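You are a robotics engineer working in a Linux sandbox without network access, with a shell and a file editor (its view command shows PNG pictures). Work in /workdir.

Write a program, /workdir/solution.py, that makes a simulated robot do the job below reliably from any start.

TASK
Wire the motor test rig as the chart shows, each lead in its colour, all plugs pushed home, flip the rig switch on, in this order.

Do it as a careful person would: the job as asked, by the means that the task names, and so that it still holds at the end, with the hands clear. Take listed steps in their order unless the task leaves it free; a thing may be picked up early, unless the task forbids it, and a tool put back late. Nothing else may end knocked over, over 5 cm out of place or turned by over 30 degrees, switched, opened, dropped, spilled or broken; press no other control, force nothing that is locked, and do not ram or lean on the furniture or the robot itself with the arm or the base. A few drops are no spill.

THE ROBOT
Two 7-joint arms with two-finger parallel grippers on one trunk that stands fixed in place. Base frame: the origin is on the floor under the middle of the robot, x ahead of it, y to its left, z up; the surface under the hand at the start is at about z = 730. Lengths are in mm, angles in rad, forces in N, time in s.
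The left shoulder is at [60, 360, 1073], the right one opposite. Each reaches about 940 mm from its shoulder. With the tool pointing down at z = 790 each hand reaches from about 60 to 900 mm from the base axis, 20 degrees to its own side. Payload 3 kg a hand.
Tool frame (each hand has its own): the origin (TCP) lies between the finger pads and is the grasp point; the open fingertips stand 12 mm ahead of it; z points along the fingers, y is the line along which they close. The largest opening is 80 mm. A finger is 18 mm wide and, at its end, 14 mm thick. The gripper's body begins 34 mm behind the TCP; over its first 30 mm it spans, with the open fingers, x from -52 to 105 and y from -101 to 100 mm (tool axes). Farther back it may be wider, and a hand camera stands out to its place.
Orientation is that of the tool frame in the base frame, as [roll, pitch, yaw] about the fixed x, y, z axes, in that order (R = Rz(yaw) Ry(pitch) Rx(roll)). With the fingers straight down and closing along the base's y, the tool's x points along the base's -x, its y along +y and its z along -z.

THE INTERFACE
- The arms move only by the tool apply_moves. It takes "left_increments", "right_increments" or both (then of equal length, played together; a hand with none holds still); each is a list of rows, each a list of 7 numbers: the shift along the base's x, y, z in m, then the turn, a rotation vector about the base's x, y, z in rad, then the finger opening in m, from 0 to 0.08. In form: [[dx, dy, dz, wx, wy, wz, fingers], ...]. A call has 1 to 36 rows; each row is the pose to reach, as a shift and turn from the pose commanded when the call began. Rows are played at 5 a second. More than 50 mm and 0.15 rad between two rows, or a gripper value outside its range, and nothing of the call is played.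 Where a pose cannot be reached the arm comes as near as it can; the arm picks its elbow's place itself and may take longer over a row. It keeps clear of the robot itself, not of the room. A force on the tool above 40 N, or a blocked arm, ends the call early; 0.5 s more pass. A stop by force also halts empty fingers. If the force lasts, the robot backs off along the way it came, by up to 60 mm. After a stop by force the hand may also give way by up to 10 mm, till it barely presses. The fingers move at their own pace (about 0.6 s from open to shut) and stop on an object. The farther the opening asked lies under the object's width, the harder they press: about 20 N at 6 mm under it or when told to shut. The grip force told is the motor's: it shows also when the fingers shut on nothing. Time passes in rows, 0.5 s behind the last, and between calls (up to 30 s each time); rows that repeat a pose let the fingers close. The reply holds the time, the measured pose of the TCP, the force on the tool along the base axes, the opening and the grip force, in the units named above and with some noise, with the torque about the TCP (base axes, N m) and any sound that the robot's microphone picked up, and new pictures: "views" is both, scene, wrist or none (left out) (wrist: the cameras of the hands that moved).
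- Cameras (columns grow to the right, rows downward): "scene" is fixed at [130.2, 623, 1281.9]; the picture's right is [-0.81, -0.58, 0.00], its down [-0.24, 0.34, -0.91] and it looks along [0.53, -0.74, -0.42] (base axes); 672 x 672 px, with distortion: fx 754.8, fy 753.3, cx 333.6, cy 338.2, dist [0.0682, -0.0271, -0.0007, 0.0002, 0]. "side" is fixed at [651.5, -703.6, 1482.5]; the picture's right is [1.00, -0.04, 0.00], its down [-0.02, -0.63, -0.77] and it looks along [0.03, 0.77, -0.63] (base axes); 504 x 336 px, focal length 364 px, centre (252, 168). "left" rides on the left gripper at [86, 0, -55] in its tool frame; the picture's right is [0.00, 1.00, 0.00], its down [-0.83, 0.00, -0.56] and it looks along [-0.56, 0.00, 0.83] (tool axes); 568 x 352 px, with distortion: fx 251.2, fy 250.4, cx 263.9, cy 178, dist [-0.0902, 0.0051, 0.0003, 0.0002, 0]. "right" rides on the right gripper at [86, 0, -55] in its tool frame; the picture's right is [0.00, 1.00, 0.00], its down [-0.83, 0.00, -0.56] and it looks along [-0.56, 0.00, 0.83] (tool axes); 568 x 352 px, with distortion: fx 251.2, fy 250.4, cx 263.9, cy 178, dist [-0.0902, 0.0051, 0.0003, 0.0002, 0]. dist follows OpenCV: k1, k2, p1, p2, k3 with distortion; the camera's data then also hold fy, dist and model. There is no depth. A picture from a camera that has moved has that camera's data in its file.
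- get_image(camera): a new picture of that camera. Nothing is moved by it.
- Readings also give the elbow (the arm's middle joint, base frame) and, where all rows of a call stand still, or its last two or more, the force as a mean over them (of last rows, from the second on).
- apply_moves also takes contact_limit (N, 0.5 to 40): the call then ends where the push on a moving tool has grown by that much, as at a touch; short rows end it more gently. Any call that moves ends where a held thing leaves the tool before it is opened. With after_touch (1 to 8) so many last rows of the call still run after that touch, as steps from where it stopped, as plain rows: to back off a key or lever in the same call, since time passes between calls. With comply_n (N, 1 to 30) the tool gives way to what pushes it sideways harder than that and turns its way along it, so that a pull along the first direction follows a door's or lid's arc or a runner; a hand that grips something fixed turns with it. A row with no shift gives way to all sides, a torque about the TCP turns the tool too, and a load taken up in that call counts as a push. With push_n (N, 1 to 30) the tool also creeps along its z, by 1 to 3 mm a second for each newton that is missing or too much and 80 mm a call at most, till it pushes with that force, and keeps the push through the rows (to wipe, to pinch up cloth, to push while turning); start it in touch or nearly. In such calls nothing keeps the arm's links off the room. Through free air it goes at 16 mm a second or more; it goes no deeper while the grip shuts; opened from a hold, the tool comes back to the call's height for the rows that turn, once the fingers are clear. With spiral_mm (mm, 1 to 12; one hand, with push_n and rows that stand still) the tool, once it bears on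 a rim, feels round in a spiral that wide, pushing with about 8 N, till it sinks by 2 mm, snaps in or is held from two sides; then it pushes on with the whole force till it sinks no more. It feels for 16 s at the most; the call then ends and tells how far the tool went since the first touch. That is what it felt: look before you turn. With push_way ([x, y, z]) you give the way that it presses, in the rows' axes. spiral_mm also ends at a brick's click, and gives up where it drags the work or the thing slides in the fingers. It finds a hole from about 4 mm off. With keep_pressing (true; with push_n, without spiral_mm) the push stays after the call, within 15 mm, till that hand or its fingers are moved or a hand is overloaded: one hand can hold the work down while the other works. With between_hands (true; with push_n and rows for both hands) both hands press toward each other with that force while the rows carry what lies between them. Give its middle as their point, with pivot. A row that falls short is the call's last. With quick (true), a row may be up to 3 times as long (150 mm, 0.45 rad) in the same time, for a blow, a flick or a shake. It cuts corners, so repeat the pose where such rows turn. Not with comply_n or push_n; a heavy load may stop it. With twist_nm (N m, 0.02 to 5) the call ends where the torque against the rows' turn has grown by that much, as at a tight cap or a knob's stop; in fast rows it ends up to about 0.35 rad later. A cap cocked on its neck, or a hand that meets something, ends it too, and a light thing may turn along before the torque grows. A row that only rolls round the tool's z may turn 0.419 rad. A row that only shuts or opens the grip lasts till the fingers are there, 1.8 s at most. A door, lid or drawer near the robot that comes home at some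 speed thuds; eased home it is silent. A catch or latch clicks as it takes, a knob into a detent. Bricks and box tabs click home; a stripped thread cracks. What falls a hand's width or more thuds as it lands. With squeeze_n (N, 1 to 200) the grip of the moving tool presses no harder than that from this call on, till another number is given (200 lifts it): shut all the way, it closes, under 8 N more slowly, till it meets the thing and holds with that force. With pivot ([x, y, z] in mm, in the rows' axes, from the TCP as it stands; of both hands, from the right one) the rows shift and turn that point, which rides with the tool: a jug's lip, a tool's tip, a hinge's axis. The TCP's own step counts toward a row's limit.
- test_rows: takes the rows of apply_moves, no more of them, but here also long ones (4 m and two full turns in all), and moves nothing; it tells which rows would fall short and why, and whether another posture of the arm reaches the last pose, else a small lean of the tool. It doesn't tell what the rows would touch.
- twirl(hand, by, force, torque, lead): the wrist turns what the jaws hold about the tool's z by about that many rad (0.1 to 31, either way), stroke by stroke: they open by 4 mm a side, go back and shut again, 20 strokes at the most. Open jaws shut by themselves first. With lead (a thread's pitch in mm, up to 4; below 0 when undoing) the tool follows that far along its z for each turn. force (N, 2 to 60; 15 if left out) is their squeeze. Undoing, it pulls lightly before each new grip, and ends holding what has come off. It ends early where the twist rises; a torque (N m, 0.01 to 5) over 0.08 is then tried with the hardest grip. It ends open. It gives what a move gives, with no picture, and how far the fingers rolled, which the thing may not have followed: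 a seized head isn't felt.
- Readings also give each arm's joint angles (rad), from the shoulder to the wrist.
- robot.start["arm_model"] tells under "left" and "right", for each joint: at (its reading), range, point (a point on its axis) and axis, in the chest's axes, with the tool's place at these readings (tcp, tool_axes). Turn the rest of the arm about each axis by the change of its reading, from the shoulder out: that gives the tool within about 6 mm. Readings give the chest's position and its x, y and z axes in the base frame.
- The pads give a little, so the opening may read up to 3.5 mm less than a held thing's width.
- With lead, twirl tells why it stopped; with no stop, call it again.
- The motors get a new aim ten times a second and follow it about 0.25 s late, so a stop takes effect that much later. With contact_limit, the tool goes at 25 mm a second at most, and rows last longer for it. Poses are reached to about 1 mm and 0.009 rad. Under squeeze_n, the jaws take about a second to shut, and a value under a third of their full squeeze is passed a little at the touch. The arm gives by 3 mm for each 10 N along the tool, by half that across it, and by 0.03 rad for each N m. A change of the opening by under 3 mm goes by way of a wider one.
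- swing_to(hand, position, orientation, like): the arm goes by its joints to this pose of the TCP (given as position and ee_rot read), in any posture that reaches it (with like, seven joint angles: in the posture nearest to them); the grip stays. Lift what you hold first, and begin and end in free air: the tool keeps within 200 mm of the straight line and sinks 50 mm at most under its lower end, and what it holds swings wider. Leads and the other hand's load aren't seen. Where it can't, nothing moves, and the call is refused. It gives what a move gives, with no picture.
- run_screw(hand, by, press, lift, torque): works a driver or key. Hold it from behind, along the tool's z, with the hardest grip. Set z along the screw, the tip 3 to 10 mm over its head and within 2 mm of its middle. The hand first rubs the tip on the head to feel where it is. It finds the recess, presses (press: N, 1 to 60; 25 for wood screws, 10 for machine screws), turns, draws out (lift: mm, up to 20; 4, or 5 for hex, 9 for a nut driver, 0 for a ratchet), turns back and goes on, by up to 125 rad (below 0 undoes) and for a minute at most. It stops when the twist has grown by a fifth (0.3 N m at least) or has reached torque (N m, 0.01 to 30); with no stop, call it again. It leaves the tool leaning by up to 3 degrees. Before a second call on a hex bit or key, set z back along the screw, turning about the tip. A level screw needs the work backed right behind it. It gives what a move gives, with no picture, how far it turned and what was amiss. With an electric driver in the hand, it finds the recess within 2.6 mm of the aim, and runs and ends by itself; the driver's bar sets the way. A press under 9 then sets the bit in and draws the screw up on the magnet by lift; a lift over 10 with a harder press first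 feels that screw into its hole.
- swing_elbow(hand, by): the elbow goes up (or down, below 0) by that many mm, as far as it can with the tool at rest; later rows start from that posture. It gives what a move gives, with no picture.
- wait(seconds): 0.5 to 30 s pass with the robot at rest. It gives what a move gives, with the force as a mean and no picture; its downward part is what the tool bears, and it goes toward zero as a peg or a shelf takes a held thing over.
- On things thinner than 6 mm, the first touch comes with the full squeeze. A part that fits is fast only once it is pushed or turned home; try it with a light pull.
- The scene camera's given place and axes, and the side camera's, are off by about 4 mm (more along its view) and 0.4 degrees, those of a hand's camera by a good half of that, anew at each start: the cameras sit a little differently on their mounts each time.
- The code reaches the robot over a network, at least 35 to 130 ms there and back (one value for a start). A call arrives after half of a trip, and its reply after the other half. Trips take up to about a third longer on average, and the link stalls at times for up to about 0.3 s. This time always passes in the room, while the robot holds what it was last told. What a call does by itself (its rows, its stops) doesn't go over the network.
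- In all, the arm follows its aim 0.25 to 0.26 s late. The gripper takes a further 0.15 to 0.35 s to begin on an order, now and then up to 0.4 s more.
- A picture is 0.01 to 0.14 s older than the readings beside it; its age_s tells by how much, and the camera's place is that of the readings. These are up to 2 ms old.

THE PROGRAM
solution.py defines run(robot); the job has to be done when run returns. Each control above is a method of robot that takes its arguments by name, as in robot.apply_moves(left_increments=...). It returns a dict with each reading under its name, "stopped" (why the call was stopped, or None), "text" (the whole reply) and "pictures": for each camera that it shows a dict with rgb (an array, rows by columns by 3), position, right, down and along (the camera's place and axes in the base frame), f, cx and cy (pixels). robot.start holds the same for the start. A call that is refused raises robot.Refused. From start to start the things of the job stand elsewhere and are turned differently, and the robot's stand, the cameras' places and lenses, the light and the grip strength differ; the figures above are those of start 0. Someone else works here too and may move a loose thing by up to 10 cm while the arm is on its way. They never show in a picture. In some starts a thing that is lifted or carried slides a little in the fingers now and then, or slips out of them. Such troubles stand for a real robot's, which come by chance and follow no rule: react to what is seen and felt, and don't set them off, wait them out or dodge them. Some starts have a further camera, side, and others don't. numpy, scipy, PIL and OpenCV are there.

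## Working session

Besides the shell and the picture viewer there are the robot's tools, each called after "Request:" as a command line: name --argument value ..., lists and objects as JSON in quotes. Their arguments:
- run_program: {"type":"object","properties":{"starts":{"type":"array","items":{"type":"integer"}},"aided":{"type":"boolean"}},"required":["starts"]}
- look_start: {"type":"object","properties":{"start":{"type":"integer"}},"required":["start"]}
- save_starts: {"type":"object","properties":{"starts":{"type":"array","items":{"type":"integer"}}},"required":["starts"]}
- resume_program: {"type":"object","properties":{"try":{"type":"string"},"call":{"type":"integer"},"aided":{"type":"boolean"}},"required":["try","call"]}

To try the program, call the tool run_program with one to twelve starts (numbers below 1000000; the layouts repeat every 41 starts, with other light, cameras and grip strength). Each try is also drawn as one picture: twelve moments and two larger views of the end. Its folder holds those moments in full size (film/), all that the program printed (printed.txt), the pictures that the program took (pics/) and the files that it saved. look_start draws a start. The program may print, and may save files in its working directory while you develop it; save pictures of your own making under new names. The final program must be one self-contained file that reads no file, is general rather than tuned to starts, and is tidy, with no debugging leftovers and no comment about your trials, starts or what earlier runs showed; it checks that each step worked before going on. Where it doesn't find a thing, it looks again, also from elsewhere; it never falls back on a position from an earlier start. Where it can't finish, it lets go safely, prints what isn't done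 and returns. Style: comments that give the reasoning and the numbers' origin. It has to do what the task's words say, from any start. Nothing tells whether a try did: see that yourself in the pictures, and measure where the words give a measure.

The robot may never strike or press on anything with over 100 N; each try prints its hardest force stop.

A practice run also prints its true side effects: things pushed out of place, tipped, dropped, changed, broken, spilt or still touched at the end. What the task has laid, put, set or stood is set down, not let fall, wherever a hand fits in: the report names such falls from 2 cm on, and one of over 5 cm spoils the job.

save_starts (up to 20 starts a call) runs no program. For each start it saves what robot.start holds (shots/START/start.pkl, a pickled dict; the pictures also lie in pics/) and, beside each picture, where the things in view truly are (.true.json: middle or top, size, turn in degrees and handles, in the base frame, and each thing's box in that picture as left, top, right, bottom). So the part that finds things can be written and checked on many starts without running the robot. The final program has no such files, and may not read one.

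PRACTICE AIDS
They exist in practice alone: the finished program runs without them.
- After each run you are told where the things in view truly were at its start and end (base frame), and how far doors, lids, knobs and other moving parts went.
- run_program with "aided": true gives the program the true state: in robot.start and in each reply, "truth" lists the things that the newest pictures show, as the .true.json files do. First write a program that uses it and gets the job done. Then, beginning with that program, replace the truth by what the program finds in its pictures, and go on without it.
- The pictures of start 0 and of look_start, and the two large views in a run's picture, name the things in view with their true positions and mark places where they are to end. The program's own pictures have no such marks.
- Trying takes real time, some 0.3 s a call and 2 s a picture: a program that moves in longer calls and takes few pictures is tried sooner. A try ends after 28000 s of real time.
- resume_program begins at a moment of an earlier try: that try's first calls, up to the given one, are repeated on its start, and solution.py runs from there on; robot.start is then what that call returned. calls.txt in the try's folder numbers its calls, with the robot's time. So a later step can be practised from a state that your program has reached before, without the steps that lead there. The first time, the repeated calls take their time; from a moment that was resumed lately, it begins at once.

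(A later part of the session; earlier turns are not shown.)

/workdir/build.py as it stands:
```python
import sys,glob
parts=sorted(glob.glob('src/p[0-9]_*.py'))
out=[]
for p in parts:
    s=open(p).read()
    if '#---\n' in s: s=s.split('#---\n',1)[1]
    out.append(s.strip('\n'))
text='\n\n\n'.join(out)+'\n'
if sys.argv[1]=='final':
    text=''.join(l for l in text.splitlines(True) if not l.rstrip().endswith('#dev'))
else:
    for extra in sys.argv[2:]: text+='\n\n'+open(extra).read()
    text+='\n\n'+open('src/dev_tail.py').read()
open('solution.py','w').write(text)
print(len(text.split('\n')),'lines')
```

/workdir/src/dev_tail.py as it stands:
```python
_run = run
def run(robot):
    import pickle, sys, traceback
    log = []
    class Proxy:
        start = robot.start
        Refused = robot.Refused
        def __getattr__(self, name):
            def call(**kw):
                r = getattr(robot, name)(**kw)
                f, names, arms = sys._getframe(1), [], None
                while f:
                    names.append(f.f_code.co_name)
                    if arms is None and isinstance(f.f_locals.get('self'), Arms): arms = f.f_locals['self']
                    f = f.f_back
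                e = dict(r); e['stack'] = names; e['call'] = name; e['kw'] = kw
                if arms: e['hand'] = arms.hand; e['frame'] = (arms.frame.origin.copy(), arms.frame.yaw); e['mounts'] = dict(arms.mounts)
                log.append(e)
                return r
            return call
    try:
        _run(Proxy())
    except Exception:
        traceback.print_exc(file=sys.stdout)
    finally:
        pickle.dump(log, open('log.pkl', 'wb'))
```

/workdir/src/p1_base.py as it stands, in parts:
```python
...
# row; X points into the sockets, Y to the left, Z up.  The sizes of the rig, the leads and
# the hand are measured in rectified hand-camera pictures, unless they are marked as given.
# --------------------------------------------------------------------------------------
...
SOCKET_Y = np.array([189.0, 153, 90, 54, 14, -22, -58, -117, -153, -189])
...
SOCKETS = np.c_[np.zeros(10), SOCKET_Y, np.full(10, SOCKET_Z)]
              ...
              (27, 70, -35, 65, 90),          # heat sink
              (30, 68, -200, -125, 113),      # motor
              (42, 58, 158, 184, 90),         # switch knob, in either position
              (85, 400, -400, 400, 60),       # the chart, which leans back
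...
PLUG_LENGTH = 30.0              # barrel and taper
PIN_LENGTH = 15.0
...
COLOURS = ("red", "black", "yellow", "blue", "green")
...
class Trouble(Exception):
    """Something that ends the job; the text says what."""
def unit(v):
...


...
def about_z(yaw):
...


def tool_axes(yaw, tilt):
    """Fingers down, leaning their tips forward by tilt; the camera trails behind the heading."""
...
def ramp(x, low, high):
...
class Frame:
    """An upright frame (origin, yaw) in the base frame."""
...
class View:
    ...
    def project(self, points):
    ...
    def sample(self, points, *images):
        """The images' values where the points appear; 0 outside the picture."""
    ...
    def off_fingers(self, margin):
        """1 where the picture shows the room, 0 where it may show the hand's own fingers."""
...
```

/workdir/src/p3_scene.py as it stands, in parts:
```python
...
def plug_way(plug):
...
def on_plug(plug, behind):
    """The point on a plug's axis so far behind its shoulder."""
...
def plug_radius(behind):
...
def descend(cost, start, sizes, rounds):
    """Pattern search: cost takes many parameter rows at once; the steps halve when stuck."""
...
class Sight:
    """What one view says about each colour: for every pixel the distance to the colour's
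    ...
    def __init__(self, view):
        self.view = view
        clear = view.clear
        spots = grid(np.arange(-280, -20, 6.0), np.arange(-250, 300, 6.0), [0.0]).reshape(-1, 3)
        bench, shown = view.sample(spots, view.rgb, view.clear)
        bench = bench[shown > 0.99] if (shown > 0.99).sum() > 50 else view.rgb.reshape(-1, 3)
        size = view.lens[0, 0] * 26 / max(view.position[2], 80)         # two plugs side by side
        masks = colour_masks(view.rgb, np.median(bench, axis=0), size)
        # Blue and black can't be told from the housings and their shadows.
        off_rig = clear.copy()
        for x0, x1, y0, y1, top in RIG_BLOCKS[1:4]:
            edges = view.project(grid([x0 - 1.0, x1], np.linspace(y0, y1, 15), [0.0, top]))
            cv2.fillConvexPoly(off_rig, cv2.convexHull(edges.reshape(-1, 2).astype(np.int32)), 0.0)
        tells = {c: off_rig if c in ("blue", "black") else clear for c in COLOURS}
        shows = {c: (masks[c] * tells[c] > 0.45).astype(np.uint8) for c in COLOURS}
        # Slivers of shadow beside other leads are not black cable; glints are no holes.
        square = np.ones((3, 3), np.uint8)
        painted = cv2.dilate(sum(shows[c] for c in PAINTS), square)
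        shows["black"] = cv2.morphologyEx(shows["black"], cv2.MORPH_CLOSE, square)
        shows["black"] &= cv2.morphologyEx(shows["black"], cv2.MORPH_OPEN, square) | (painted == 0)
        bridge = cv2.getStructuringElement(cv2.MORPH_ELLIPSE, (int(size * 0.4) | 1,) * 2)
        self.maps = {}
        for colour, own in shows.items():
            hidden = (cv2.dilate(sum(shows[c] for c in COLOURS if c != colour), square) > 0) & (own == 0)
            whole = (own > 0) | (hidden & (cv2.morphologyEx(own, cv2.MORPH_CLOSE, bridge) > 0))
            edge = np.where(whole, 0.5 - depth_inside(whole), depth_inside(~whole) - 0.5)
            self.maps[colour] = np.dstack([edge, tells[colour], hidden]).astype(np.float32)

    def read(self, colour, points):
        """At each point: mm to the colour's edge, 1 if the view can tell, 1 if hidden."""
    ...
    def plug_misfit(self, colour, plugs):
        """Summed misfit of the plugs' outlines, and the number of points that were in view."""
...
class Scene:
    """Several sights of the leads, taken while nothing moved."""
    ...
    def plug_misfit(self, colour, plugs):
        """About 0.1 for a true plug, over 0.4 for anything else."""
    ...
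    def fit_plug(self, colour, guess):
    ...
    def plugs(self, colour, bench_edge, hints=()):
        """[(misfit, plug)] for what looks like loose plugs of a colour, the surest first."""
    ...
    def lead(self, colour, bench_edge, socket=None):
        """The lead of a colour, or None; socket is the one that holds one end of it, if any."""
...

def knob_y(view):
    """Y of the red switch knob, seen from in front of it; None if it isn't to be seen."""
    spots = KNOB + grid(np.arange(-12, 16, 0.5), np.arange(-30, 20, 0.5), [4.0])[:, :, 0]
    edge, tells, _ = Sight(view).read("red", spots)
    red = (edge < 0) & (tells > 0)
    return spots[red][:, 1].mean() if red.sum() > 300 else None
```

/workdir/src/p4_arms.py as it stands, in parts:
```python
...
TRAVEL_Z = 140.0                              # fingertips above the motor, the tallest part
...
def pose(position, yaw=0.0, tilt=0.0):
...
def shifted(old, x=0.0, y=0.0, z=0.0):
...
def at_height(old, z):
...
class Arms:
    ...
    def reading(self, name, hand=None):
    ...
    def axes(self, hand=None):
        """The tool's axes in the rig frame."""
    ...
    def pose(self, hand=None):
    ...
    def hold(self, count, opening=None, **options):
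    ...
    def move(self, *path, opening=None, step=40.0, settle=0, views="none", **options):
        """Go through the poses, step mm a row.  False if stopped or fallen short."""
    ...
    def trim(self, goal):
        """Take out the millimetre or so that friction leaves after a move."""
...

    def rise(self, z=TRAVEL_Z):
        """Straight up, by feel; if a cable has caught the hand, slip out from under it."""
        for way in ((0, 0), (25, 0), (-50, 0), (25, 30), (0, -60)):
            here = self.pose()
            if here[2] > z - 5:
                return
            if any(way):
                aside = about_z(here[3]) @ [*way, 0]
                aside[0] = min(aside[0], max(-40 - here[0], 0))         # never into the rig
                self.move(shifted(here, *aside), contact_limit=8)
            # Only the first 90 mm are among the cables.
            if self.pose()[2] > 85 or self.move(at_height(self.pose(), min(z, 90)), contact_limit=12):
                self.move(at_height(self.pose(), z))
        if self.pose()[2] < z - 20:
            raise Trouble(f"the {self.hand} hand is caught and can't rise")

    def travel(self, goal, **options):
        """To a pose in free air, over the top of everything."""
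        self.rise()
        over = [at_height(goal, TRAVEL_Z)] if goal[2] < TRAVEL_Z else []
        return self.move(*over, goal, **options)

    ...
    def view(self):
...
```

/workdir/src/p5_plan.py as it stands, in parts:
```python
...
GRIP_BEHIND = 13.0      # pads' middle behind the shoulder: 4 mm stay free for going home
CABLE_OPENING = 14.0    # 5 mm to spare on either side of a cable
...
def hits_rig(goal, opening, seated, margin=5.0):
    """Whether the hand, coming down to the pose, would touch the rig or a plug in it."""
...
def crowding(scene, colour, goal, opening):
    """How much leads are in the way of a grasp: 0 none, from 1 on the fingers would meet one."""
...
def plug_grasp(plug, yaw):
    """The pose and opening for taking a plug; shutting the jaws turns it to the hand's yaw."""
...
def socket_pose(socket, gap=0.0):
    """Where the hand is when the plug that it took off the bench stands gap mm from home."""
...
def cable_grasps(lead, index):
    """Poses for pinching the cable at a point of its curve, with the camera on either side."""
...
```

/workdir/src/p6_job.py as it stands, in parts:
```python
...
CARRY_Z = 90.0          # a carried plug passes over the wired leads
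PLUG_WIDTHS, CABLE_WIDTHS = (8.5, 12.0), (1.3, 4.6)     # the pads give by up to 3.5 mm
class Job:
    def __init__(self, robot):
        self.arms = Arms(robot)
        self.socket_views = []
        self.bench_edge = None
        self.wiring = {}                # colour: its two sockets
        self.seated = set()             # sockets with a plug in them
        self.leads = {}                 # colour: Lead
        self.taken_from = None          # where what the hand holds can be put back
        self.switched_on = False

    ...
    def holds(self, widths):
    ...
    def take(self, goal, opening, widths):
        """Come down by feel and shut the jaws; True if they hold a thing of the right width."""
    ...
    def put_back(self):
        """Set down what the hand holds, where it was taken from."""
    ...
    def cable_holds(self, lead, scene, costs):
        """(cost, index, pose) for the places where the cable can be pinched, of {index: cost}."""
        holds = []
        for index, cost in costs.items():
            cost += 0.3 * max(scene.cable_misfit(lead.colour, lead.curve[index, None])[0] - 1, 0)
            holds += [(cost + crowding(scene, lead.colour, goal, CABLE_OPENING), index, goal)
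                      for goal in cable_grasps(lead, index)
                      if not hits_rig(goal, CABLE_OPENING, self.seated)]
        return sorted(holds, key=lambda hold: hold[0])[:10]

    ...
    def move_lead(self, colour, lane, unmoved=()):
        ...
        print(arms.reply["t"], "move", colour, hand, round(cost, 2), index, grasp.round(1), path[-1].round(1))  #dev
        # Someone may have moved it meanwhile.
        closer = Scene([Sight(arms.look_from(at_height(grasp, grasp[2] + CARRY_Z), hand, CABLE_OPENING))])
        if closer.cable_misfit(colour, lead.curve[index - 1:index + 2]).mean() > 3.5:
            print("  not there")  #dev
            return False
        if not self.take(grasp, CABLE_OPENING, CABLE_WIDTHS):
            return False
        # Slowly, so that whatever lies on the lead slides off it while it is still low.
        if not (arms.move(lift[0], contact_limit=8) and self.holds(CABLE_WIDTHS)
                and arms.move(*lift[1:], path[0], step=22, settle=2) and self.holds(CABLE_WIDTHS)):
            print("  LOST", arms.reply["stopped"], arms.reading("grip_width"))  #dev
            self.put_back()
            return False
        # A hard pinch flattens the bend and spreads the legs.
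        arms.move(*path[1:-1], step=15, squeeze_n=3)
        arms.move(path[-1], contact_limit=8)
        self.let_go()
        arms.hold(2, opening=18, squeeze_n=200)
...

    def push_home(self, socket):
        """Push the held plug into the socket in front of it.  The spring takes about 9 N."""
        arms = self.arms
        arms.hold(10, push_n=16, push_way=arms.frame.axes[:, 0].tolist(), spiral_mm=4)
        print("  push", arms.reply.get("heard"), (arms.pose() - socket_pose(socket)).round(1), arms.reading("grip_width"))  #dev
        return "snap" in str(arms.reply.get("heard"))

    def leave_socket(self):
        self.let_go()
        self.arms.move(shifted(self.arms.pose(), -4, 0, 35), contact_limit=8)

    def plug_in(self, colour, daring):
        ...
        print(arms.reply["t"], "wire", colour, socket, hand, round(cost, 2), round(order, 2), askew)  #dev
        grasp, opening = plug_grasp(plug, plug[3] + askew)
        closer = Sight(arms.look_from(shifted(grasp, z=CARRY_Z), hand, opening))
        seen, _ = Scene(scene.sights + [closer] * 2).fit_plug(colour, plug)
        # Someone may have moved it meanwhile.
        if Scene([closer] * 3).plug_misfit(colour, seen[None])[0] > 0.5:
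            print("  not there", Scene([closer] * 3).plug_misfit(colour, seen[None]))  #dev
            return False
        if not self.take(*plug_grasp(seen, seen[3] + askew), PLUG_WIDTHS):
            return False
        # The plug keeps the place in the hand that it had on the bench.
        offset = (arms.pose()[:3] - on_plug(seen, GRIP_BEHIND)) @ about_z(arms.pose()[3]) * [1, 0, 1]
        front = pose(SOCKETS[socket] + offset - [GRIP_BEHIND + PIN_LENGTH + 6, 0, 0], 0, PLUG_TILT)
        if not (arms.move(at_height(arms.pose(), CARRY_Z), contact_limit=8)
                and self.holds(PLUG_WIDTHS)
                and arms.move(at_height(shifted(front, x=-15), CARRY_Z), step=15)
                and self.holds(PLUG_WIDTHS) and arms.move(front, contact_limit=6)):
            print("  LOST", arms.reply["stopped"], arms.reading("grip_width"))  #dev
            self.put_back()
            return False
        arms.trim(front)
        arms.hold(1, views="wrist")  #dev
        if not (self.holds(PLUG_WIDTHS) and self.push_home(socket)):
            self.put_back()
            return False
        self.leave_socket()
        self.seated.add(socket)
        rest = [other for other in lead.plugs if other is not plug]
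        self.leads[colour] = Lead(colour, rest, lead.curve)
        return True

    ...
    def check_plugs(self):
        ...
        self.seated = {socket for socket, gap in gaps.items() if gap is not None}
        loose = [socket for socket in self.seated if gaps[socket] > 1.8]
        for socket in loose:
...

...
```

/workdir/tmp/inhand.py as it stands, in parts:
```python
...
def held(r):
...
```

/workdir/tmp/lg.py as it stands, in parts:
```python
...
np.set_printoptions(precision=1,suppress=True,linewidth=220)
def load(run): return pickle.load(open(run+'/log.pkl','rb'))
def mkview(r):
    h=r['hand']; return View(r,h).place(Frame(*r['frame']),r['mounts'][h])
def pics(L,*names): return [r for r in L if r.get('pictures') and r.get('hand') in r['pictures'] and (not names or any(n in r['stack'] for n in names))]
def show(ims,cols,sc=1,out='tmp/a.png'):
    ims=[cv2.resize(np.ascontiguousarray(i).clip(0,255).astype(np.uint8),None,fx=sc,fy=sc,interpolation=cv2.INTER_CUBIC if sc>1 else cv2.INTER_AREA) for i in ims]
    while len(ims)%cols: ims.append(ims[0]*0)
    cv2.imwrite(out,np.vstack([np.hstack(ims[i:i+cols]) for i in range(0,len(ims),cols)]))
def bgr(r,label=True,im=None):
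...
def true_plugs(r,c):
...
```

```bash
cd /workdir && python tmp/calls.py runs/011_start2 505,560 | cut -c1-230;  python tmp/calls.py runs/011_start25 1914,1960 | cut -c1-230; python - <<'E'
import sys; sys.path.insert(0,'tmp')
from lg import *
L=load('runs/011_start25'); M=load('runs/011_start2')
R=[r for r in pics(M) if 505<r['t']<545][-3:]+[r for r in pics(L,'move_lead') if 1900<r['t']<1930][-1:]+[r for r in pics(L) if 1940<r['t']<1970][1:2]+[r for r in pics(L,'plug_in') if 'look_from' not in r['stack'] and 2400<r['t']<2460]
show([bgr(r) for r in R[:6]],2,1.2)
E
```

```text
170 506.6 l move<travel<look_from 6 [-134.2  -65.2  155.1] 0.00 -0.34 g 79.5 F [ 0.  -0.8 -0.8]    
171 508.2 l move<travel<look_from 5 [-215.6 -141.5  151.8] 0.01 -0.36 g 79.5 F [ 0.2  1.4 -0.8]    
172 509.8 l move<travel<look_from 5 [-134.7 -212.5  153.6] -0.00 -0.35 g 79.5 F [-0.1  0.4 -0.1]    
173 515.4 l move<travel<look_from 18 [-180.2 -139.2  104.9] -1.37 0.16 g 18.8 F [ 0.1 -0.5 -0.3]    
174 519.2 l move<take<plug_in 2 [-180.7 -139.8   24.4] -1.40 0.17 g 18.8 F [ 0.   0.1 -0.6]    
175 520.2 l move<trim<take 2 [-177.8 -137.1   26.4] -1.39 0.17 g 18.8 F [ 0.  -0.5  0.7]    
176 521.1 l move<trim<take 2 [-178.2 -138.2   26.3] -1.40 0.17 g 18.8 F [ 0.  -0.1  0.4]    
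177 522.9 l move<take<plug_in 6 [-178.8 -138.3   14.6] -1.40 0.17 g 18.8 F [ 0.6 -0.6  0.6]    
178 523.9 l move<take<plug_in 2 [-178.2 -137.4   14.1] -1.39 0.17 g 18.8 F [-0.2 -0.1  0.2]    
179 525.2 l hold<take<plug_in 3 [-178.2 -137.4   14.2] -1.39 0.17 g 10.5 F [-0.4  0.3  0.6]    
180 528.8 l move<plug_in<wire 2 [-178.6 -137.7   89.9] -1.39 0.17 g 10.4 F [ 0.4  0.6 -0.8]    
181 532.9 l move<plug_in<wire 18 [ -50.7 -116.5   89.9] -0.00 0.17 g 10.4 F [ 0.6 -0.7 -0.2]    
182 534.8 l move<plug_in<wire 1 [ -35.9 -116.2   60.7] 0.01 0.17 g 10.4 F [ 0.4 -0.3  0.2]    
183 535.7 l move<trim<plug_in 2 [ -35.6 -116.9   60.1] 0.01 0.17 g 10.4 F [ 0.6 -0.5 -0.2]    
184 536.7 l move<trim<plug_in 2 [ -36.7 -117.9   61.2] 0.01 0.17 g 10.4 F [0.6 0.1 0.4]    
185 537.4 l hold<plug_in<wire 1 [ -36.5 -117.8   61.4] 0.01 0.17 g 10.4 F [ 0.4 -0.3 -0.6]    
186 545.5 l hold<push_home<plug_in 10 [ -21.1 -117.    58.1] 0.01 0.14 g 10.4 F [-0.7  0.7  0.9]  stopped in row 10 (left hand): it sank and bears again, or is held fro  
187 547.3 l move<put_back<plug_in 1 [ -50.  -116.6   59.5] 0.01 0.14 g 10.3 F [-0.5  0.4  0.2]    
188 554.2 l move<put_back<plug_in 12 [-178.3 -138.4   88.7] -1.39 0.17 g 10.3 F [ 0.8  0.  -0.4]    
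189 558.0 l move<put_back<plug_in 2 [-177.8 -137.1   17.3] -1.39 0.17 g 10.3 F [-0.5 -1.2  0.2]  stopped in row 2 (left hand): the force on the tool changed by as much  
190 559.5 l hold<let_go<put_back 3 [-178.5 -137.3   16.7] -1.39 0.17 g 18.3 F [ 1.   0.3 -0.1]    
702 1914.5 r move<travel<look_from 5 [-157.7  -97.4  154.5] 0.00 -0.35 g 80.2 F [ 0.7  0.4 -0.6]    
703 1916.1 r move<travel<look_from 5 [-80.  -24.8 152.6] -0.01 -0.35 g 80.2 F [-0.9 -0.3 -0.1]    
704 1923.2 r move<travel<look_from 21 [-153.9 -113.8  103.4] 1.87 -0.01 g 14.1 F [ 0.2 -0.1  0.4]    
705 1927.0 r move<take<move_lead 2 [-154.  -118.9   26.2] 1.87 0.00 g 14.1 F [-0.1  0.6 -0.2]    
706 1928.0 r move<trim<take 2 [-153.9 -115.6   24. ] 1.87 0.00 g 14.1 F [-0.7  0.1 -0.2]    
707 1929.7 r move<take<move_lead 5 [-152.5 -114.8   12.2] 1.87 -0.00 g 14.1 F [-0.2 -1.1  1. ]    
708 1931.2 r hold<take<move_lead 3 [-152.5 -114.8   12.3] 1.87 -0.00 g 3.2 F [ 1.  -0.5  0.1]    
709 1936.3 r move<move_lead<wire 3 [-152.8 -116.   121.3] 1.87 -0.00 g 3.2 F [ 5.3 -0.9 -3.5]    
710 1938.6 r move<move_lead<wire 5 [-151.8  -84.1  118.3] 1.60 0.00 g 3.0 F [ 8.1 -3.5 -3.3]  stopped in row 4 (right hand): the force on the tool passed its limit   
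711 1940.6 r move<put_back<move_lead 4 [-153.5 -112.8  117.2] 1.87 0.00 g 3.1 F [ 0.7  0.9 -0.7]    
712 1945.4 r move<put_back<move_lead 3 [-154.2 -115.5   13.9] 1.88 -0.01 g 3.1 F [0.2 0.3 0.4]    
713 1947.0 r hold<let_go<put_back 3 [-154.  -115.7   14.2] 1.88 -0.01 g 10.8 F [ 0.3  0.3 -0.9]    
714 1950.6 r move<rise<put_back 2 [-154.1 -116.    89.4] 1.88 -0.00 g 10.8 F [ 0.  -0.4  0. ]    
715 1951.6 r move<rise<put_back 2 [-151.1 -116.1  140.8] 1.88 -0.01 g 11.2 F [ 4.8 -1.  -3. ]    
716 1955.2 r move<travel<look_from 20 [-114.7 -180.6  138.2] 0.95 -0.16 g 78.9 F [ 3.1 12.3 -5.4]  stopped in row 11 (right hand): the force on the tool passed its limit  
717 1957.5 r move<travel<look_from 11 [-124.1 -170.   135.1] 0.70 -0.20 g 78.7 F [ 5.7 12.6 -6.7]  stopped in row 4 (right hand): the force on the tool passed its limit   
718 1959.9 r move<travel<look_from 9 [ -86.8 -148.4  153.4] -0.01 -0.35 g 78.9 F [ 2.5  4.4 -3.2]    
```

View /workdir/tmp/a.png

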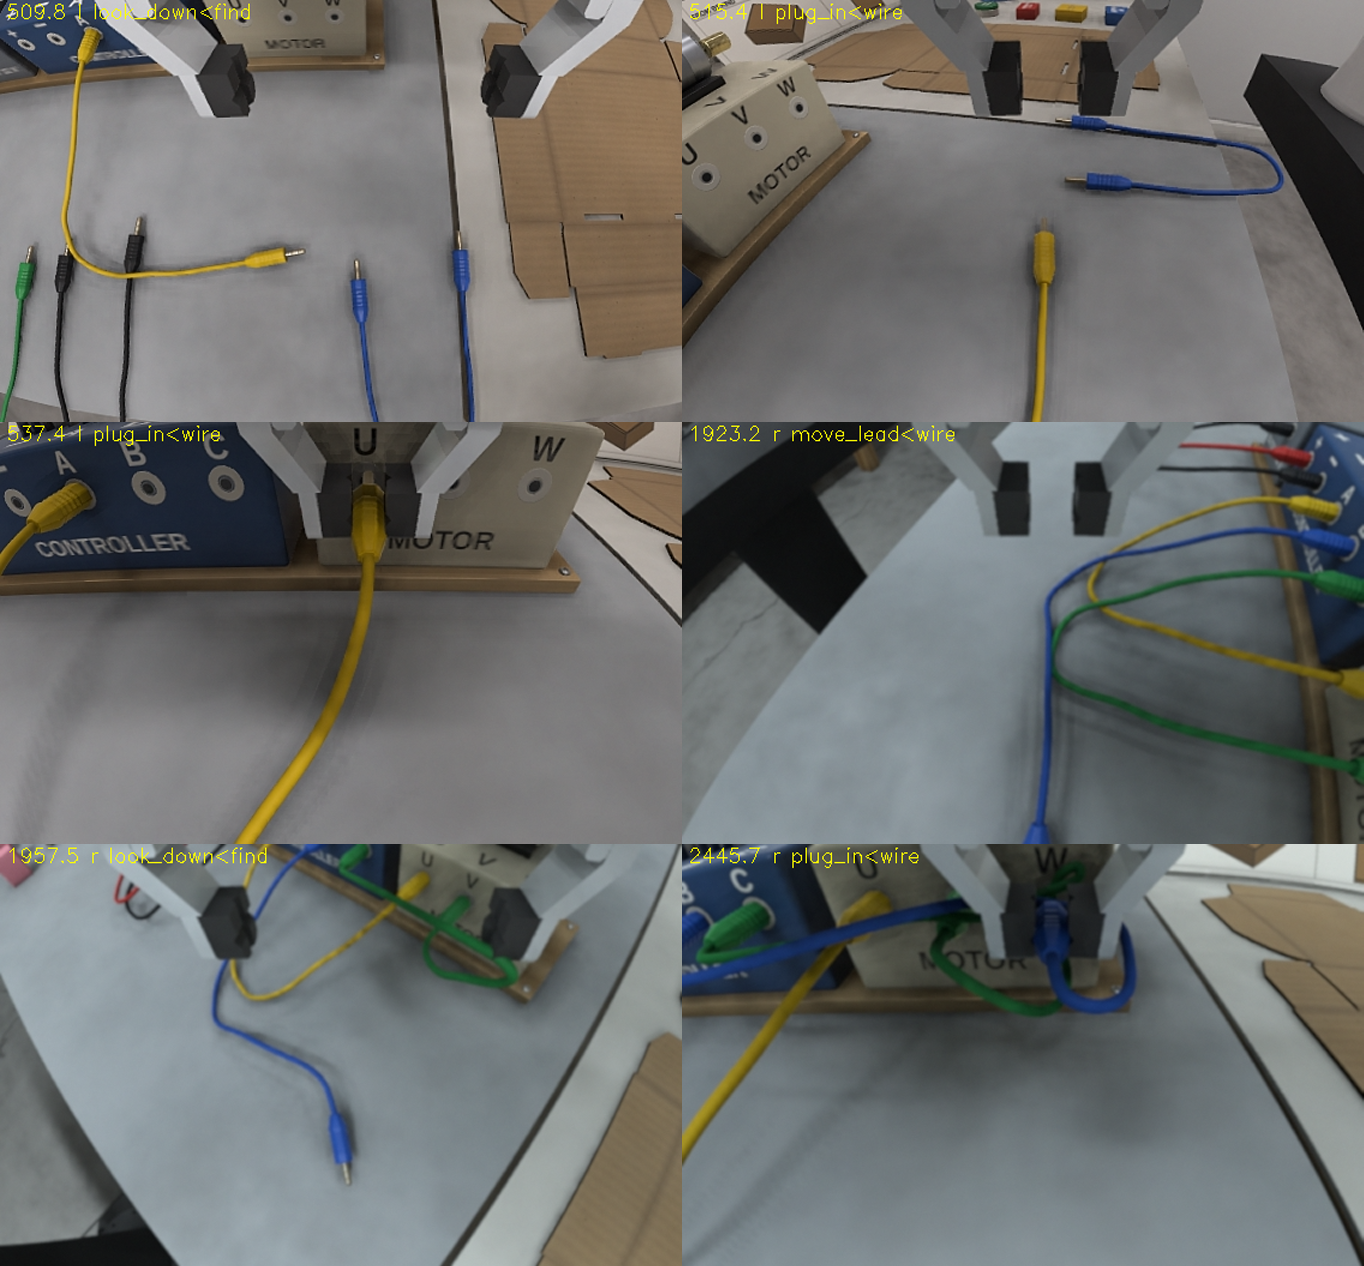

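```bash
cd /workdir && python - <<'E'
import sys; sys.path.insert(0,'tmp')
from inhand import *
ims=[]
for run,ts in (('runs/011_start2',(0,1200)),('runs/011_start25',(0,1100))):
    L=load(run)
    for r in pics(L,'plug_in'):
        if 'look_from' in r['stack'] or not ts[0]<r['t']<ts[1]: continue
        v=mkview(r); c,rel,yaw,tilt,x=held(r)
        u,w=v.project(v.tcp+rel).round().astype(int)
        im=r['pictures'][r['hand']]['rgb'][w-45:w+35,u-26:u+26,::-1][::-1,::-1]
        im=cv2.resize((255*(im/255.)**0.7).astype(np.uint8),None,fx=3.3,fy=3.3,interpolation=cv2.INTER_CUBIC)
        cv2.putText(im,f"{r['t']} {tilt}",(5,255),0,.55,(0,255,255),1); ims.append(im)
print(len(ims)); show(ims,8,1)
E
```

```text
22
```

View /workdir/tmp/a.png

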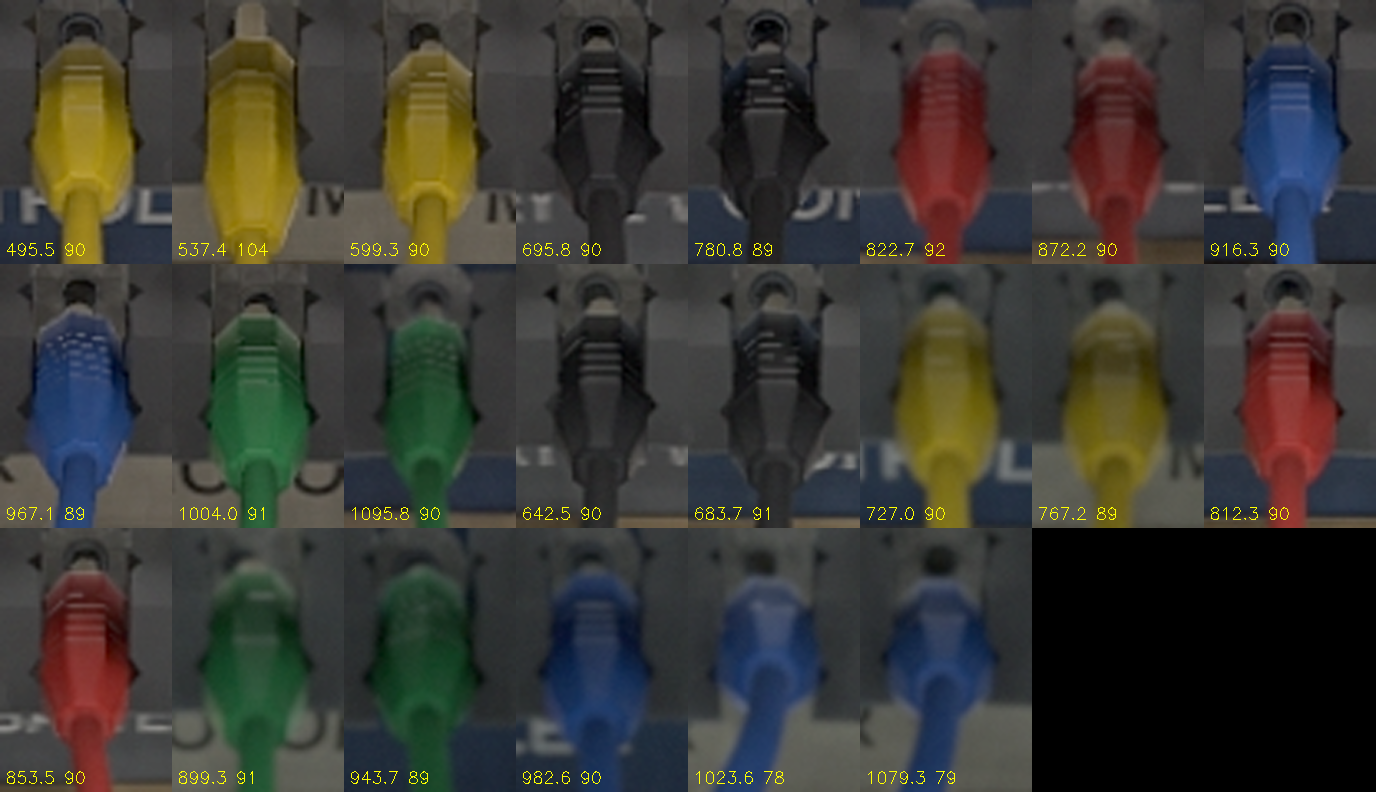

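```bash
cd /workdir && ls -la --time-style=full-iso runs/011_start25 runs/011_start2 | head -30; ls -la --time-style=full-iso runs/011_start2/pics | sed -n '4p;$p'; cat > tmp/t_seen.py <<'E'
import sys; sys.path.insert(0,'tmp')
from inhand import *
for run,hi in (('runs/011_start25',1500),('runs/011_start2',1200)):
    L=load(run); P=pics(L)
    for i,r in enumerate(P):
        if r['t']<hi and 'plug_in' in r['stack'] and 'look_from' in r['stack'] and 'find' not in r['stack']:
            v=mkview(r); f=Frame(*r['frame'])
            T=min(((c,p) for c in COLOURS for p in true_plugs(r,c)),key=lambda cp:np.linalg.norm(cp[1][:3]-v.tcp+[0,0,90]))
            c,p=T; sc=Scene([Sight(mkview(q)) for q in P[i-3:i]]); cl=Sight(v)
            a=sc.plugs(c,-300); a=min((x[1] for x in a),key=lambda x:np.linalg.norm(x[:3]-p[:3]))
            s,m=Scene(sc.sights+[cl]*2).fit_plug(c,a)
            print(r['t'],c,'true pitch',round(-np.degrees(p[4])),'fit',round(np.degrees(a[4])),round(np.degrees(s[4])),'err',(s[:3]+plug_way(s)*3-p[:3]).round(1),round(m,2),round(Scene([cl]*3).plug_misfit(c,s[None])[0],2))
E
python tmp/t_seen.py
```

```text
runs/011_start2:
total 90484
drwxr-xr-x  4 agent agent     4096 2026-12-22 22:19:44.494390881 +0000 .
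drwxr-xr-x 22 agent agent     4096 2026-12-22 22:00:45.006442055 +0000 ..
-rw-r--r--  1 agent agent    10286 1970-01-01 00:00:00.000000000 +0000 calls.txt
drwxr-xr-x  2 agent agent     4096 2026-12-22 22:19:44.442390884 +0000 film
-rw-r--r--  1 agent agent  1224881 1970-01-01 00:00:00.000000000 +0000 film.png
-rw-r--r--  1 agent agent 91301759 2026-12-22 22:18:56.614393032 +0000 log.pkl
drwxr-xr-x  2 agent agent    12288 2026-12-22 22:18:54.694286293 +0000 pics
-rw-r--r--  1 agent agent     6844 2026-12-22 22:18:56.401273171 +0000 printed.txt
-rw-r--r--  1 agent agent    76387 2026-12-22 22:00:42.916824481 +0000 solution.py

runs/011_start25:
total 293880
drwxr-xr-x  4 agent agent      4096 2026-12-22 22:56:02.550293067 +0000 .
drwxr-xr-x 22 agent agent      4096 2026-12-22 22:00:45.006442055 +0000 ..
-rw-r--r--  1 agent agent     30993 1970-01-01 00:00:00.000000000 +0000 calls.txt
drwxr-xr-x  2 agent agent      4096 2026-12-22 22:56:02.370293075 +0000 film
-rw-r--r--  1 agent agent   1281094 1970-01-01 00:00:00.000000000 +0000 film.png
-rw-r--r--  1 agent agent 299470111 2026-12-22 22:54:30.842297186 +0000 log.pkl
drwxr-xr-x  2 agent agent     36864 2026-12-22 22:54:27.111344144 +0000 pics
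-rw-r--r--  1 agent agent     14842 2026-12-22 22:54:30.123782321 +0000 printed.txt
-rw-r--r--  1 agent agent     76387 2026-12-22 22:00:45.014910608 +0000 solution.py
-rw-r--r-- 1 agent agent    271 1970-01-01 00:00:00.000000000 +0000 000_left.json
-rw-r--r-- 1 agent agent 262677 1970-01-01 00:00:00.000000000 +0000 486_left.png
621.1 black true pitch 0 fit 0 0 err [ 1.   0.3 -0. ] 0.11 0.09
663.3 black true pitch 0 fit 0 0 err [ 0.3 -0.3  0.5] 0.2 0.29
708.3 yellow true pitch 0 fit -2 0 err [ 0.6  0.1 -0. ] 0.1 0.1
747.6 yellow true pitch 0 fit -1 0 err [-0.  -0.8  0.5] 0.11 0.11
793.5 red true pitch 0 fit -1 0 err [ 0.8  0.1 -0. ] 0.07 0.09
833.5 red true pitch 0 fit -2 0 err [-0.6  0.2  0.5] 0.09 0.1
878.7 green true pitch 0 fit 0 0 err [ 0.3 -0.6 -0. ] 0.08 0.09
921.0 green true pitch 0 fit -1 0 err [ 0.4 -1.1 -0. ] 0.09 0.1
962.4 blue true pitch 0 fit 0 0 err [ 0.6 -0.5 -0. ] 0.09 0.1
1003.5 blue true pitch -9 fit -2 0 err [ 0.7 -0.1 -0.5] 0.09 0.08
1058.9 blue true pitch -11 fit -8 -5 err [-0.  -0.6 -0.3] 0.09 0.09
1140.4 blue true pitch -11 fit -6 -3 err [ 0.1 -0.1 -0.5] 0.09 0.08
1197.0 blue true pitch -13 fit -7 -7 err [-0.1 -0.2  0.1] 0.1 0.1
1281.7 blue true pitch -11 fit -8 -8 err [-0. -0.  0.] 0.09 0.09
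1341.3 blue true pitch -13 fit -8 -7 err [-0.5 -0.1  0.1] 0.1 0.09
1424.4 blue true pitch -12 fit -7 -5 err [ 0.4 -0.  -0.3] 0.09 0.08
1481.2 blue true pitch -12 fit -8 -3 err [-0.3  0.2 -0.5] 0.09 0.08
477.2 yellow true pitch 0 fit 0 0 err [ 0.1  0.5 -0.1] 0.09 0.09
515.4 yellow true pitch 0 fit 0 0 err [-0.5 -0.1  0.4] 0.13 0.13
577.5 yellow true pitch 0 fit 0 0 err [-0.6  0.2 -0.3] 0.11 0.12Traceback (most recent call last):
  File "/workdir/tmp/t_seen.py", line 10, in <module>
    a=sc.plugs(c,-300); a=min((x[1] for x in a),key=lambda x:np.linalg.norm(x[:3]-p[:3]))
                          ~~~^^^^^^^^^^^^^^^^^^^^^^^^^^^^^^^^^^^^^^^^^^^^^^^^^^^^^^^^^^^^
ValueError: min() iterable argument is empty
```

```bash
cd /workdir && python - <<'E'
s=open('src/p3_scene.py').read()
s=s.replace('''def knob_y(view):''','''def held_plug(view, colour, guess):
    """The plug between the pads, seen with the bench behind it; None if none is there.

    The camera looks along the plug at 26 degrees, so its outline grows by 1 mm for every
    3 degrees of pitch.  How far it is from the camera hardly shows, and is left to the guess.
    """
    ray = unit(guess[:3] - view.position)
    across, up = np.meshgrid(np.arange(-6, 6.1, 0.4), np.arange(-24, 20, 0.4))
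    side = view.tcp_axes[:, 1]
    spots = guess[:3] + across[..., None] * side + up[..., None] * np.cross(ray, side)
    rgb, clear = view.sample(spots, view.rgb, view.off_fingers(margin=0.6))
    bench = np.median(view.sample(spots + 50 * unit(np.cross(side, ray)), view.rgb)[0], axis=(0, 1))
    # Each of the five colours is dark in at least one channel, and the bench in none.
    lightest = (rgb / np.maximum(bench, 1)).min(axis=2)
    own = np.median(lightest[(np.abs(up) < 3) & (np.abs(across) < 3.5)])
    if own > 0.6:
        return None
    shows = ramp(lightest, 0.8, own)
    # The cable, in the middle, would pass for more of the plug.
    weight = ((shows - 0.5) * clear * ((up > 0) | (np.abs(across) > 2.6))).ravel()
    rays = unit(spots.reshape(-1, 3) - view.position)[weight != 0]
    behind = np.arange(0, PLUG_LENGTH + 1, 3.0)

    def plugs_for(changes):
        return guess + changes @ [[*plug_way(guess), 0, 0], [0, 0, 1, 0, 0], [0, 0, 0, 0, 1]]

    def cost(changes):
        costs = changes ** 2 @ [0.05, 0.15, 0]
        for number, plug in enumerate(plugs_for(changes)):
            way, centres = plug_way(plug), on_plug(plug, behind[:, None]) - view.position
            crossings = rays[:, None] * np.outer(1 / (rays @ way), centres @ way)[..., None]
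            outside = (np.linalg.norm(crossings - centres, axis=2) - plug_radius(behind)).min(1)
            costs[number] -= 0.4 ** 2 * ramp(outside, 0.4, -0.4) @ weight[weight != 0]
        return costs
    return plugs_for(descend(cost, np.zeros(3), [1.5, 1.5, 0.1], 4)[0])


def knob_y(view):''')
open('src/p3_scene.py','w').write(s)

s=open('src/p6_job.py').read()
a=s.index('    def push_home(self, socket):'); b=s.index('    def leave_socket(self):')
s=s[:a]+'''    def push_home(self):
        """Push the held plug into the socket in front of it.  The spring takes about 9 N."""
        arms = self.arms
        arms.hold(10, push_n=16, push_way=arms.frame.axes[:, 0].tolist(), spiral_mm=6)
        return "snap" in str(arms.reply.get("heard"))

    def present(self, colour, socket, plug):
        """Carry the plug that was just taken to its socket and look how it sits in the fingers.

        Returns the pose in which it would be home, or None.
        """
        arms = self.arms
        grasp = arms.pose()
        in_hand = (plug[:3] - grasp[:3]) @ arms.axes() * [1, 0, 1]          # the jaws centre it
        show = pose([-115, SOCKET_Y[socket], CARRY_Z], 0, -0.2)
        if not (arms.move(at_height(grasp, CARRY_Z), contact_limit=8) and self.holds(PLUG_WIDTHS)
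                and arms.move(show, step=15, settle=1, views="wrist") and self.holds(PLUG_WIDTHS)):
            print("  LOST", arms.reply["stopped"], arms.reading("grip_width"))  #dev
            return None
        here = arms.pose()
        guess = np.r_[here[:3] + arms.axes() @ in_hand, here[3], plug[4] + here[4] - grasp[4]]
        plug = held_plug(arms.view(), colour, guess)
        print("  held", guess.round(3).tolist(), plug is not None and (plug - guess).round(2))  #dev
        if plug is None:
            return None
        tilt = here[4] - plug[4]
        shoulder = tool_axes(0, tilt) @ ((on_plug(plug, 0) - here[:3]) @ arms.axes())
        # A few degrees do no harm, so the hand may keep them for clearing the motor.
        for lean in (0, 0.03, 0.06):
            home = pose(SOCKETS[socket] - shoulder, 0, tilt + lean)
            if not hits_rig(home, 10, (), margin=0.5):
                return home if tilt < 0.65 else None
        return None

    def insert(self, home):
        """True once the held plug has snapped in."""
        arms = self.arms
        front = shifted(home, x=-PIN_LENGTH - 6)
        if not (arms.move(at_height(shifted(front, x=-15), CARRY_Z - 10), step=25)
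                and arms.move(front, contact_limit=6) and self.holds(PLUG_WIDTHS)):
            return False
        arms.trim(front)
        if self.push_home():
            return True
        # More than 10 degrees askew, the pin jams halfway in.  Then the hand has found the
        # hole too high or too low, and has to swing round the socket's mouth.
        here = arms.pose()
        print("  jam", (here - home).round(2))  #dev
        short, high = home[0] - here[0], here[2] - home[2]
        pitch = np.clip(high / (GRIP_BEHIND + short), -0.25, 0.25)
        straight = pose([here[0], here[1], home[2] - 7 * pitch ** 2], 0, here[4] + pitch)
        return (short < PIN_LENGTH - 3 and not hits_rig(shifted(straight, short), 10, (), margin=0)
                and arms.move(straight, step=10, contact_limit=15) and self.push_home())

'''+s[b:]
a=s.index('        if not self.take(*plug_grasp(seen, seen[3] + askew), PLUG_WIDTHS):'); b=s.index('        self.leave_socket()\n        self.seated.add(socket)')
s=s[:a]+'''        if not self.take(*plug_grasp(seen, seen[3] + askew), PLUG_WIDTHS):
            return False
        home = self.present(colour, socket, seen)
        if home is None or not self.insert(home):
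            print("  NOT IN", home, arms.pose().round(2), arms.reply["stopped"])  #dev
            self.put_back()
            return False
        print("  in", (arms.pose() - home).round(1), home[4].round(2))  #dev
'''+s[b:]
s=s.replace('''                self.push_home(socket)
                self.leave_socket()''','''                self.push_home()
                self.leave_socket()
                self.pushed_again.add(socket)''')
s=s.replace('''        loose = [socket for socket in self.seated if gaps[socket] > 1.8]''','''        # The gaps are good to a millimetre or two; after a second push only a clear one counts.
        loose = [s for s in self.seated if gaps[s] > (4 if s in self.pushed_again else 1.8)]''')
s=s.replace('''        self.leads = {}                 # colour: Lead
''','''        self.pushed_again = set()
        self.leads = {}                 # colour: Lead
''')
s=s.replace('''            holds += [(cost + crowding(scene, lead.colour, goal, CABLE_OPENING), index, goal)
                      for goal in cable_grasps(lead, index)
                      if not hits_rig(goal, CABLE_OPENING, self.seated)]
''','''            for goal in cable_grasps(lead, index):
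                crowded = crowding(scene, lead.colour, goal, CABLE_OPENING)
                # Two cables between the pads feel like one.
                if crowded < 0.9 and not hits_rig(goal, CABLE_OPENING, self.seated):
                    holds.append((cost + crowded, index, goal))
''')
s=s.replace('''                and arms.move(*lift[1:], path[0], step=22, settle=2) and self.holds(CABLE_WIDTHS)):''',
'''                and arms.move(*lift[1:], path[0], step=22, settle=2, **guard)
                and self.holds(CABLE_WIDTHS)):''')
s=s.replace('''        # Slowly, so that whatever lies on the lead slides off it while it is still low.
''','''        # Slowly, so that whatever lies on the lead slides off it while it is still low.
        guard = {"contact_limit": 8} if self.seated else {}         # wired leads don't give way
''')
open('src/p6_job.py','w').write(s)
E
python - <<'E'
import sys; sys.path.insert(0,'/workdir/src')
from p5_plan import *
for k in (0,1,4,7,8,9):
    print(k,[t for t in np.arange(-0.3,0.8,0.03).round(2).tolist() if not hits_rig(pose(SOCKETS[k]-tool_axes(0,t)@((SOCKETS[k]-socket_pose(k)[:3])@tool_axes(0,0.17)),0,t),10,(),0.5)][::1][:1],
     [t for t in np.arange(-0.3,0.8,0.03).round(2).tolist() if not hits_rig(pose(SOCKETS[k]-tool_axes(0,t)@((SOCKETS[k]-socket_pose(k)[:3])@tool_axes(0,0.17)),0,t),10,(),0.5)][-1:])
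E
```

```text
0 [-0.3] [0.78]
1 [-0.3] [0.78]
4 [-0.3] [0.78]
7 [0.18] [0.78]
8 [0.18] [0.78]
9 [0.18] [0.78]
```

```bash
cd /workdir && python - <<'E'
s=open('src/p1_base.py').read()
s=s.replace('''              (30, 68, -200, -125, 113),      # motor
''','''              (30, 68, -200, -125, 107),      # motor, a lying cylinder
              (35, 63, -200, -125, 113),
''')
open('src/p1_base.py','w').write(s)
s=open('src/p3_scene.py').read()
s=s.replace('RIG_BLOCKS[1:4]','RIG_BLOCKS[1:5]')
open('src/p3_scene.py','w').write(s)
s=open('src/p4_arms.py').read()
a=s.index('    def rise(self'); b=s.index('    def travel(self')
s=s[:a]+'''    def rise(self):
        """Straight up, by feel; if a cable has caught the hand, give it slack and slip out."""
        for way in ((0, 0), (25, 0), (-50, 0), (25, 30), (0, -60), (0, 30)):
            here = self.pose()
            if here[2] > TRAVEL_Z - 5:
                return
            if any(way):
                aside = about_z(here[3]) @ [*way, -np.clip(here[2] - 75, 0, 25)]
                aside[0] = min(aside[0], max(-60 - here[0], 0))         # never into the rig
                self.move(shifted(here, *aside), contact_limit=5)
            self.move(at_height(self.pose(), TRAVEL_Z), contact_limit=4 if way != (0, 30) else 12)
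        if self.pose()[2] < TRAVEL_Z - 20:
            raise Trouble(f"the {self.hand} hand is caught and can't rise")

'''+s[b:]
open('src/p4_arms.py','w').write(s)
open('src/dev_tail.py','w').write('''_run = run
def run(robot):
    import pickle, sys, traceback, time
    log = open('log.pkl', 'wb')
    class Proxy:
        start = robot.start
        Refused = robot.Refused
        def __getattr__(self, name):
            def call(**kw):
                r = getattr(robot, name)(**kw)
                f, names, arms = sys._getframe(1), [], None
                while f:
                    names.append(f.f_code.co_name)
                    if arms is None and isinstance(f.f_locals.get('self'), Arms): arms = f.f_locals['self']
                    f = f.f_back
                e = dict(r); e['stack'] = names; e['call'] = name; e['kw'] = kw
                if arms: e['hand'] = arms.hand; e['frame'] = (arms.frame.origin.copy(), arms.frame.yaw); e['mounts'] = dict(arms.mounts)
                pickle.dump(e, log); log.flush()
                if r.get('stopped') and 'passed its limit' in r['stopped']: print('  FORCE', r['t'], names[1:5], r['stopped'][:90])
                return r
            return call
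    out = sys.stdout; sys.stdout = open('dev.txt', 'w', buffering=1)
    try:
        _run(Proxy())
    except Exception:
        traceback.print_exc(file=sys.stdout)
    finally:
        sys.stdout.close(); sys.stdout = out
        print(''.join(open('dev.txt').readlines()[-2:])[:300])
''')
s=open('tmp/lg.py').read()
s=s.replace('''def load(run): return pickle.load(open(run+'/log.pkl','rb'))''','''def load(run):
    f=open(run+'/log.pkl','rb'); L=[]
    while True:
        try: e=pickle.load(f)
        except (EOFError,pickle.UnpicklingError): return L
        if isinstance(e,list): return e
        L.append(e)''')
open('tmp/lg.py','w').write(s)
E
cat > tmp/t_held.py <<'E'
import sys; sys.path.insert(0,'tmp')
from inhand import *
for run in sys.argv[1:]:
    for r in pics(load(run),'plug_in'):
        if 'look_from' in r['stack'] or r['t']>1300: continue
        v=mkview(r); c,rel,yaw,tilt,x=held(r); t=time.time()
        g=np.r_[v.tcp+[4.5,0,-8.2],0,0]; p=held_plug(v,c,g)
        print(r['t'],c,tilt-90,None if p is None else (round(np.degrees(p[4]),1),(p[:3]+3*plug_way(p)-v.tcp-rel)),round(time.time()-t,2))
E
python tmp/t_held.py runs/011_start25 runs/011_start2
```

```text
642.5 black 0 (np.float64(35.1), array([-2.2,  0.3,  4.9])) 0.39
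683.7 black 1 (np.float64(34.4), array([-2.4, -0.3,  4.1])) 0.32
727.0 yellow 0 (np.float64(38.0), array([ 1.4, -0.2,  8.5])) 0.43
767.2 yellow -1 (np.float64(-1.4), array([-0.1,  0.3, -1. ])) 0.19
812.3 red 0 (np.float64(30.1), array([-10.4,  -0.4,   2.8])) 0.41
853.5 red 0 (np.float64(35.1), array([-3.7,  0.2,  5.9])) 0.43
899.3 green 1 (np.float64(-5.7), array([ 0.8,  0.2, -0.8])) 0.25
943.7 green -1 (np.float64(30.8), array([-8. ,  0.4, -0. ])) 0.27
982.6 blue 0 (np.float64(2.1), array([ 0.7,  0.4, -0.6])) 0.21
1023.6 blue -12 (np.float64(0.7), array([5.1, 0.6, 1.7])) 0.35
1079.3 blue -11 (np.float64(5.7), array([4.6, 0.2, 2.7])) 0.2
1160.8 blue -11 (np.float64(2.9), array([ 4.9, -0.3,  2.4])) 0.32
1217.1 blue -14 (np.float64(-27.2), array([ 0.6,  0.3, -3. ])) 0.34
495.5 yellow 0 (np.float64(39.4), array([0.3, 0. , 8.9])) 0.47
537.4 yellow 14 (np.float64(19.3), array([-1.3,  0.3,  0.1])) 0.36
599.3 yellow 0 (np.float64(23.6), array([ 1. , -0.4,  2.9])) 0.35
695.8 black 0 (np.float64(36.5), array([-1.2, -0.3,  4.8])) 0.46
780.8 black -1 (np.float64(33.7), array([-7.6,  0.3,  4.8])) 0.43
822.7 red 2 (np.float64(34.4), array([-0.5,  0. ,  2.8])) 0.37
872.2 red 0 (np.float64(30.1), array([-8.1,  0. ,  1.1])) 0.38
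916.3 blue 0 (np.float64(37.2), array([-4.5, -0.4,  5.3])) 0.44
967.1 blue -1 (np.float64(25.8), array([3.2, 0.5, 2.9])) 0.38
1004.0 green 1 (np.float64(27.9), array([ 2.1, -0.4,  2.9])) 0.33
1095.8 green 0 (np.float64(26.5), array([-4.9,  0. , -0.6])) 0.3
```

```bash
cd /workdir && python - <<'E'
s=open('src/p3_scene.py').read()
s=s.replace('''    bench = np.median(view.sample(spots + 50 * unit(np.cross(side, ray)), view.rgb)[0], axis=(0, 1))
''','''    bench = np.percentile(rgb[clear > 0.99], 80, axis=0)
''')
open('src/p3_scene.py','w').write(s)
s=open('src/p6_job.py').read()
s=s.replace('''        show = pose([-115, SOCKET_Y[socket], CARRY_Z], 0, -0.2)
''','''        show = pose([-135, SOCKET_Y[socket], CARRY_Z], 0, -0.3)
''')
open('src/p6_job.py','w').write(s)
E
python build.py dev
```

```text
1549 lines
```

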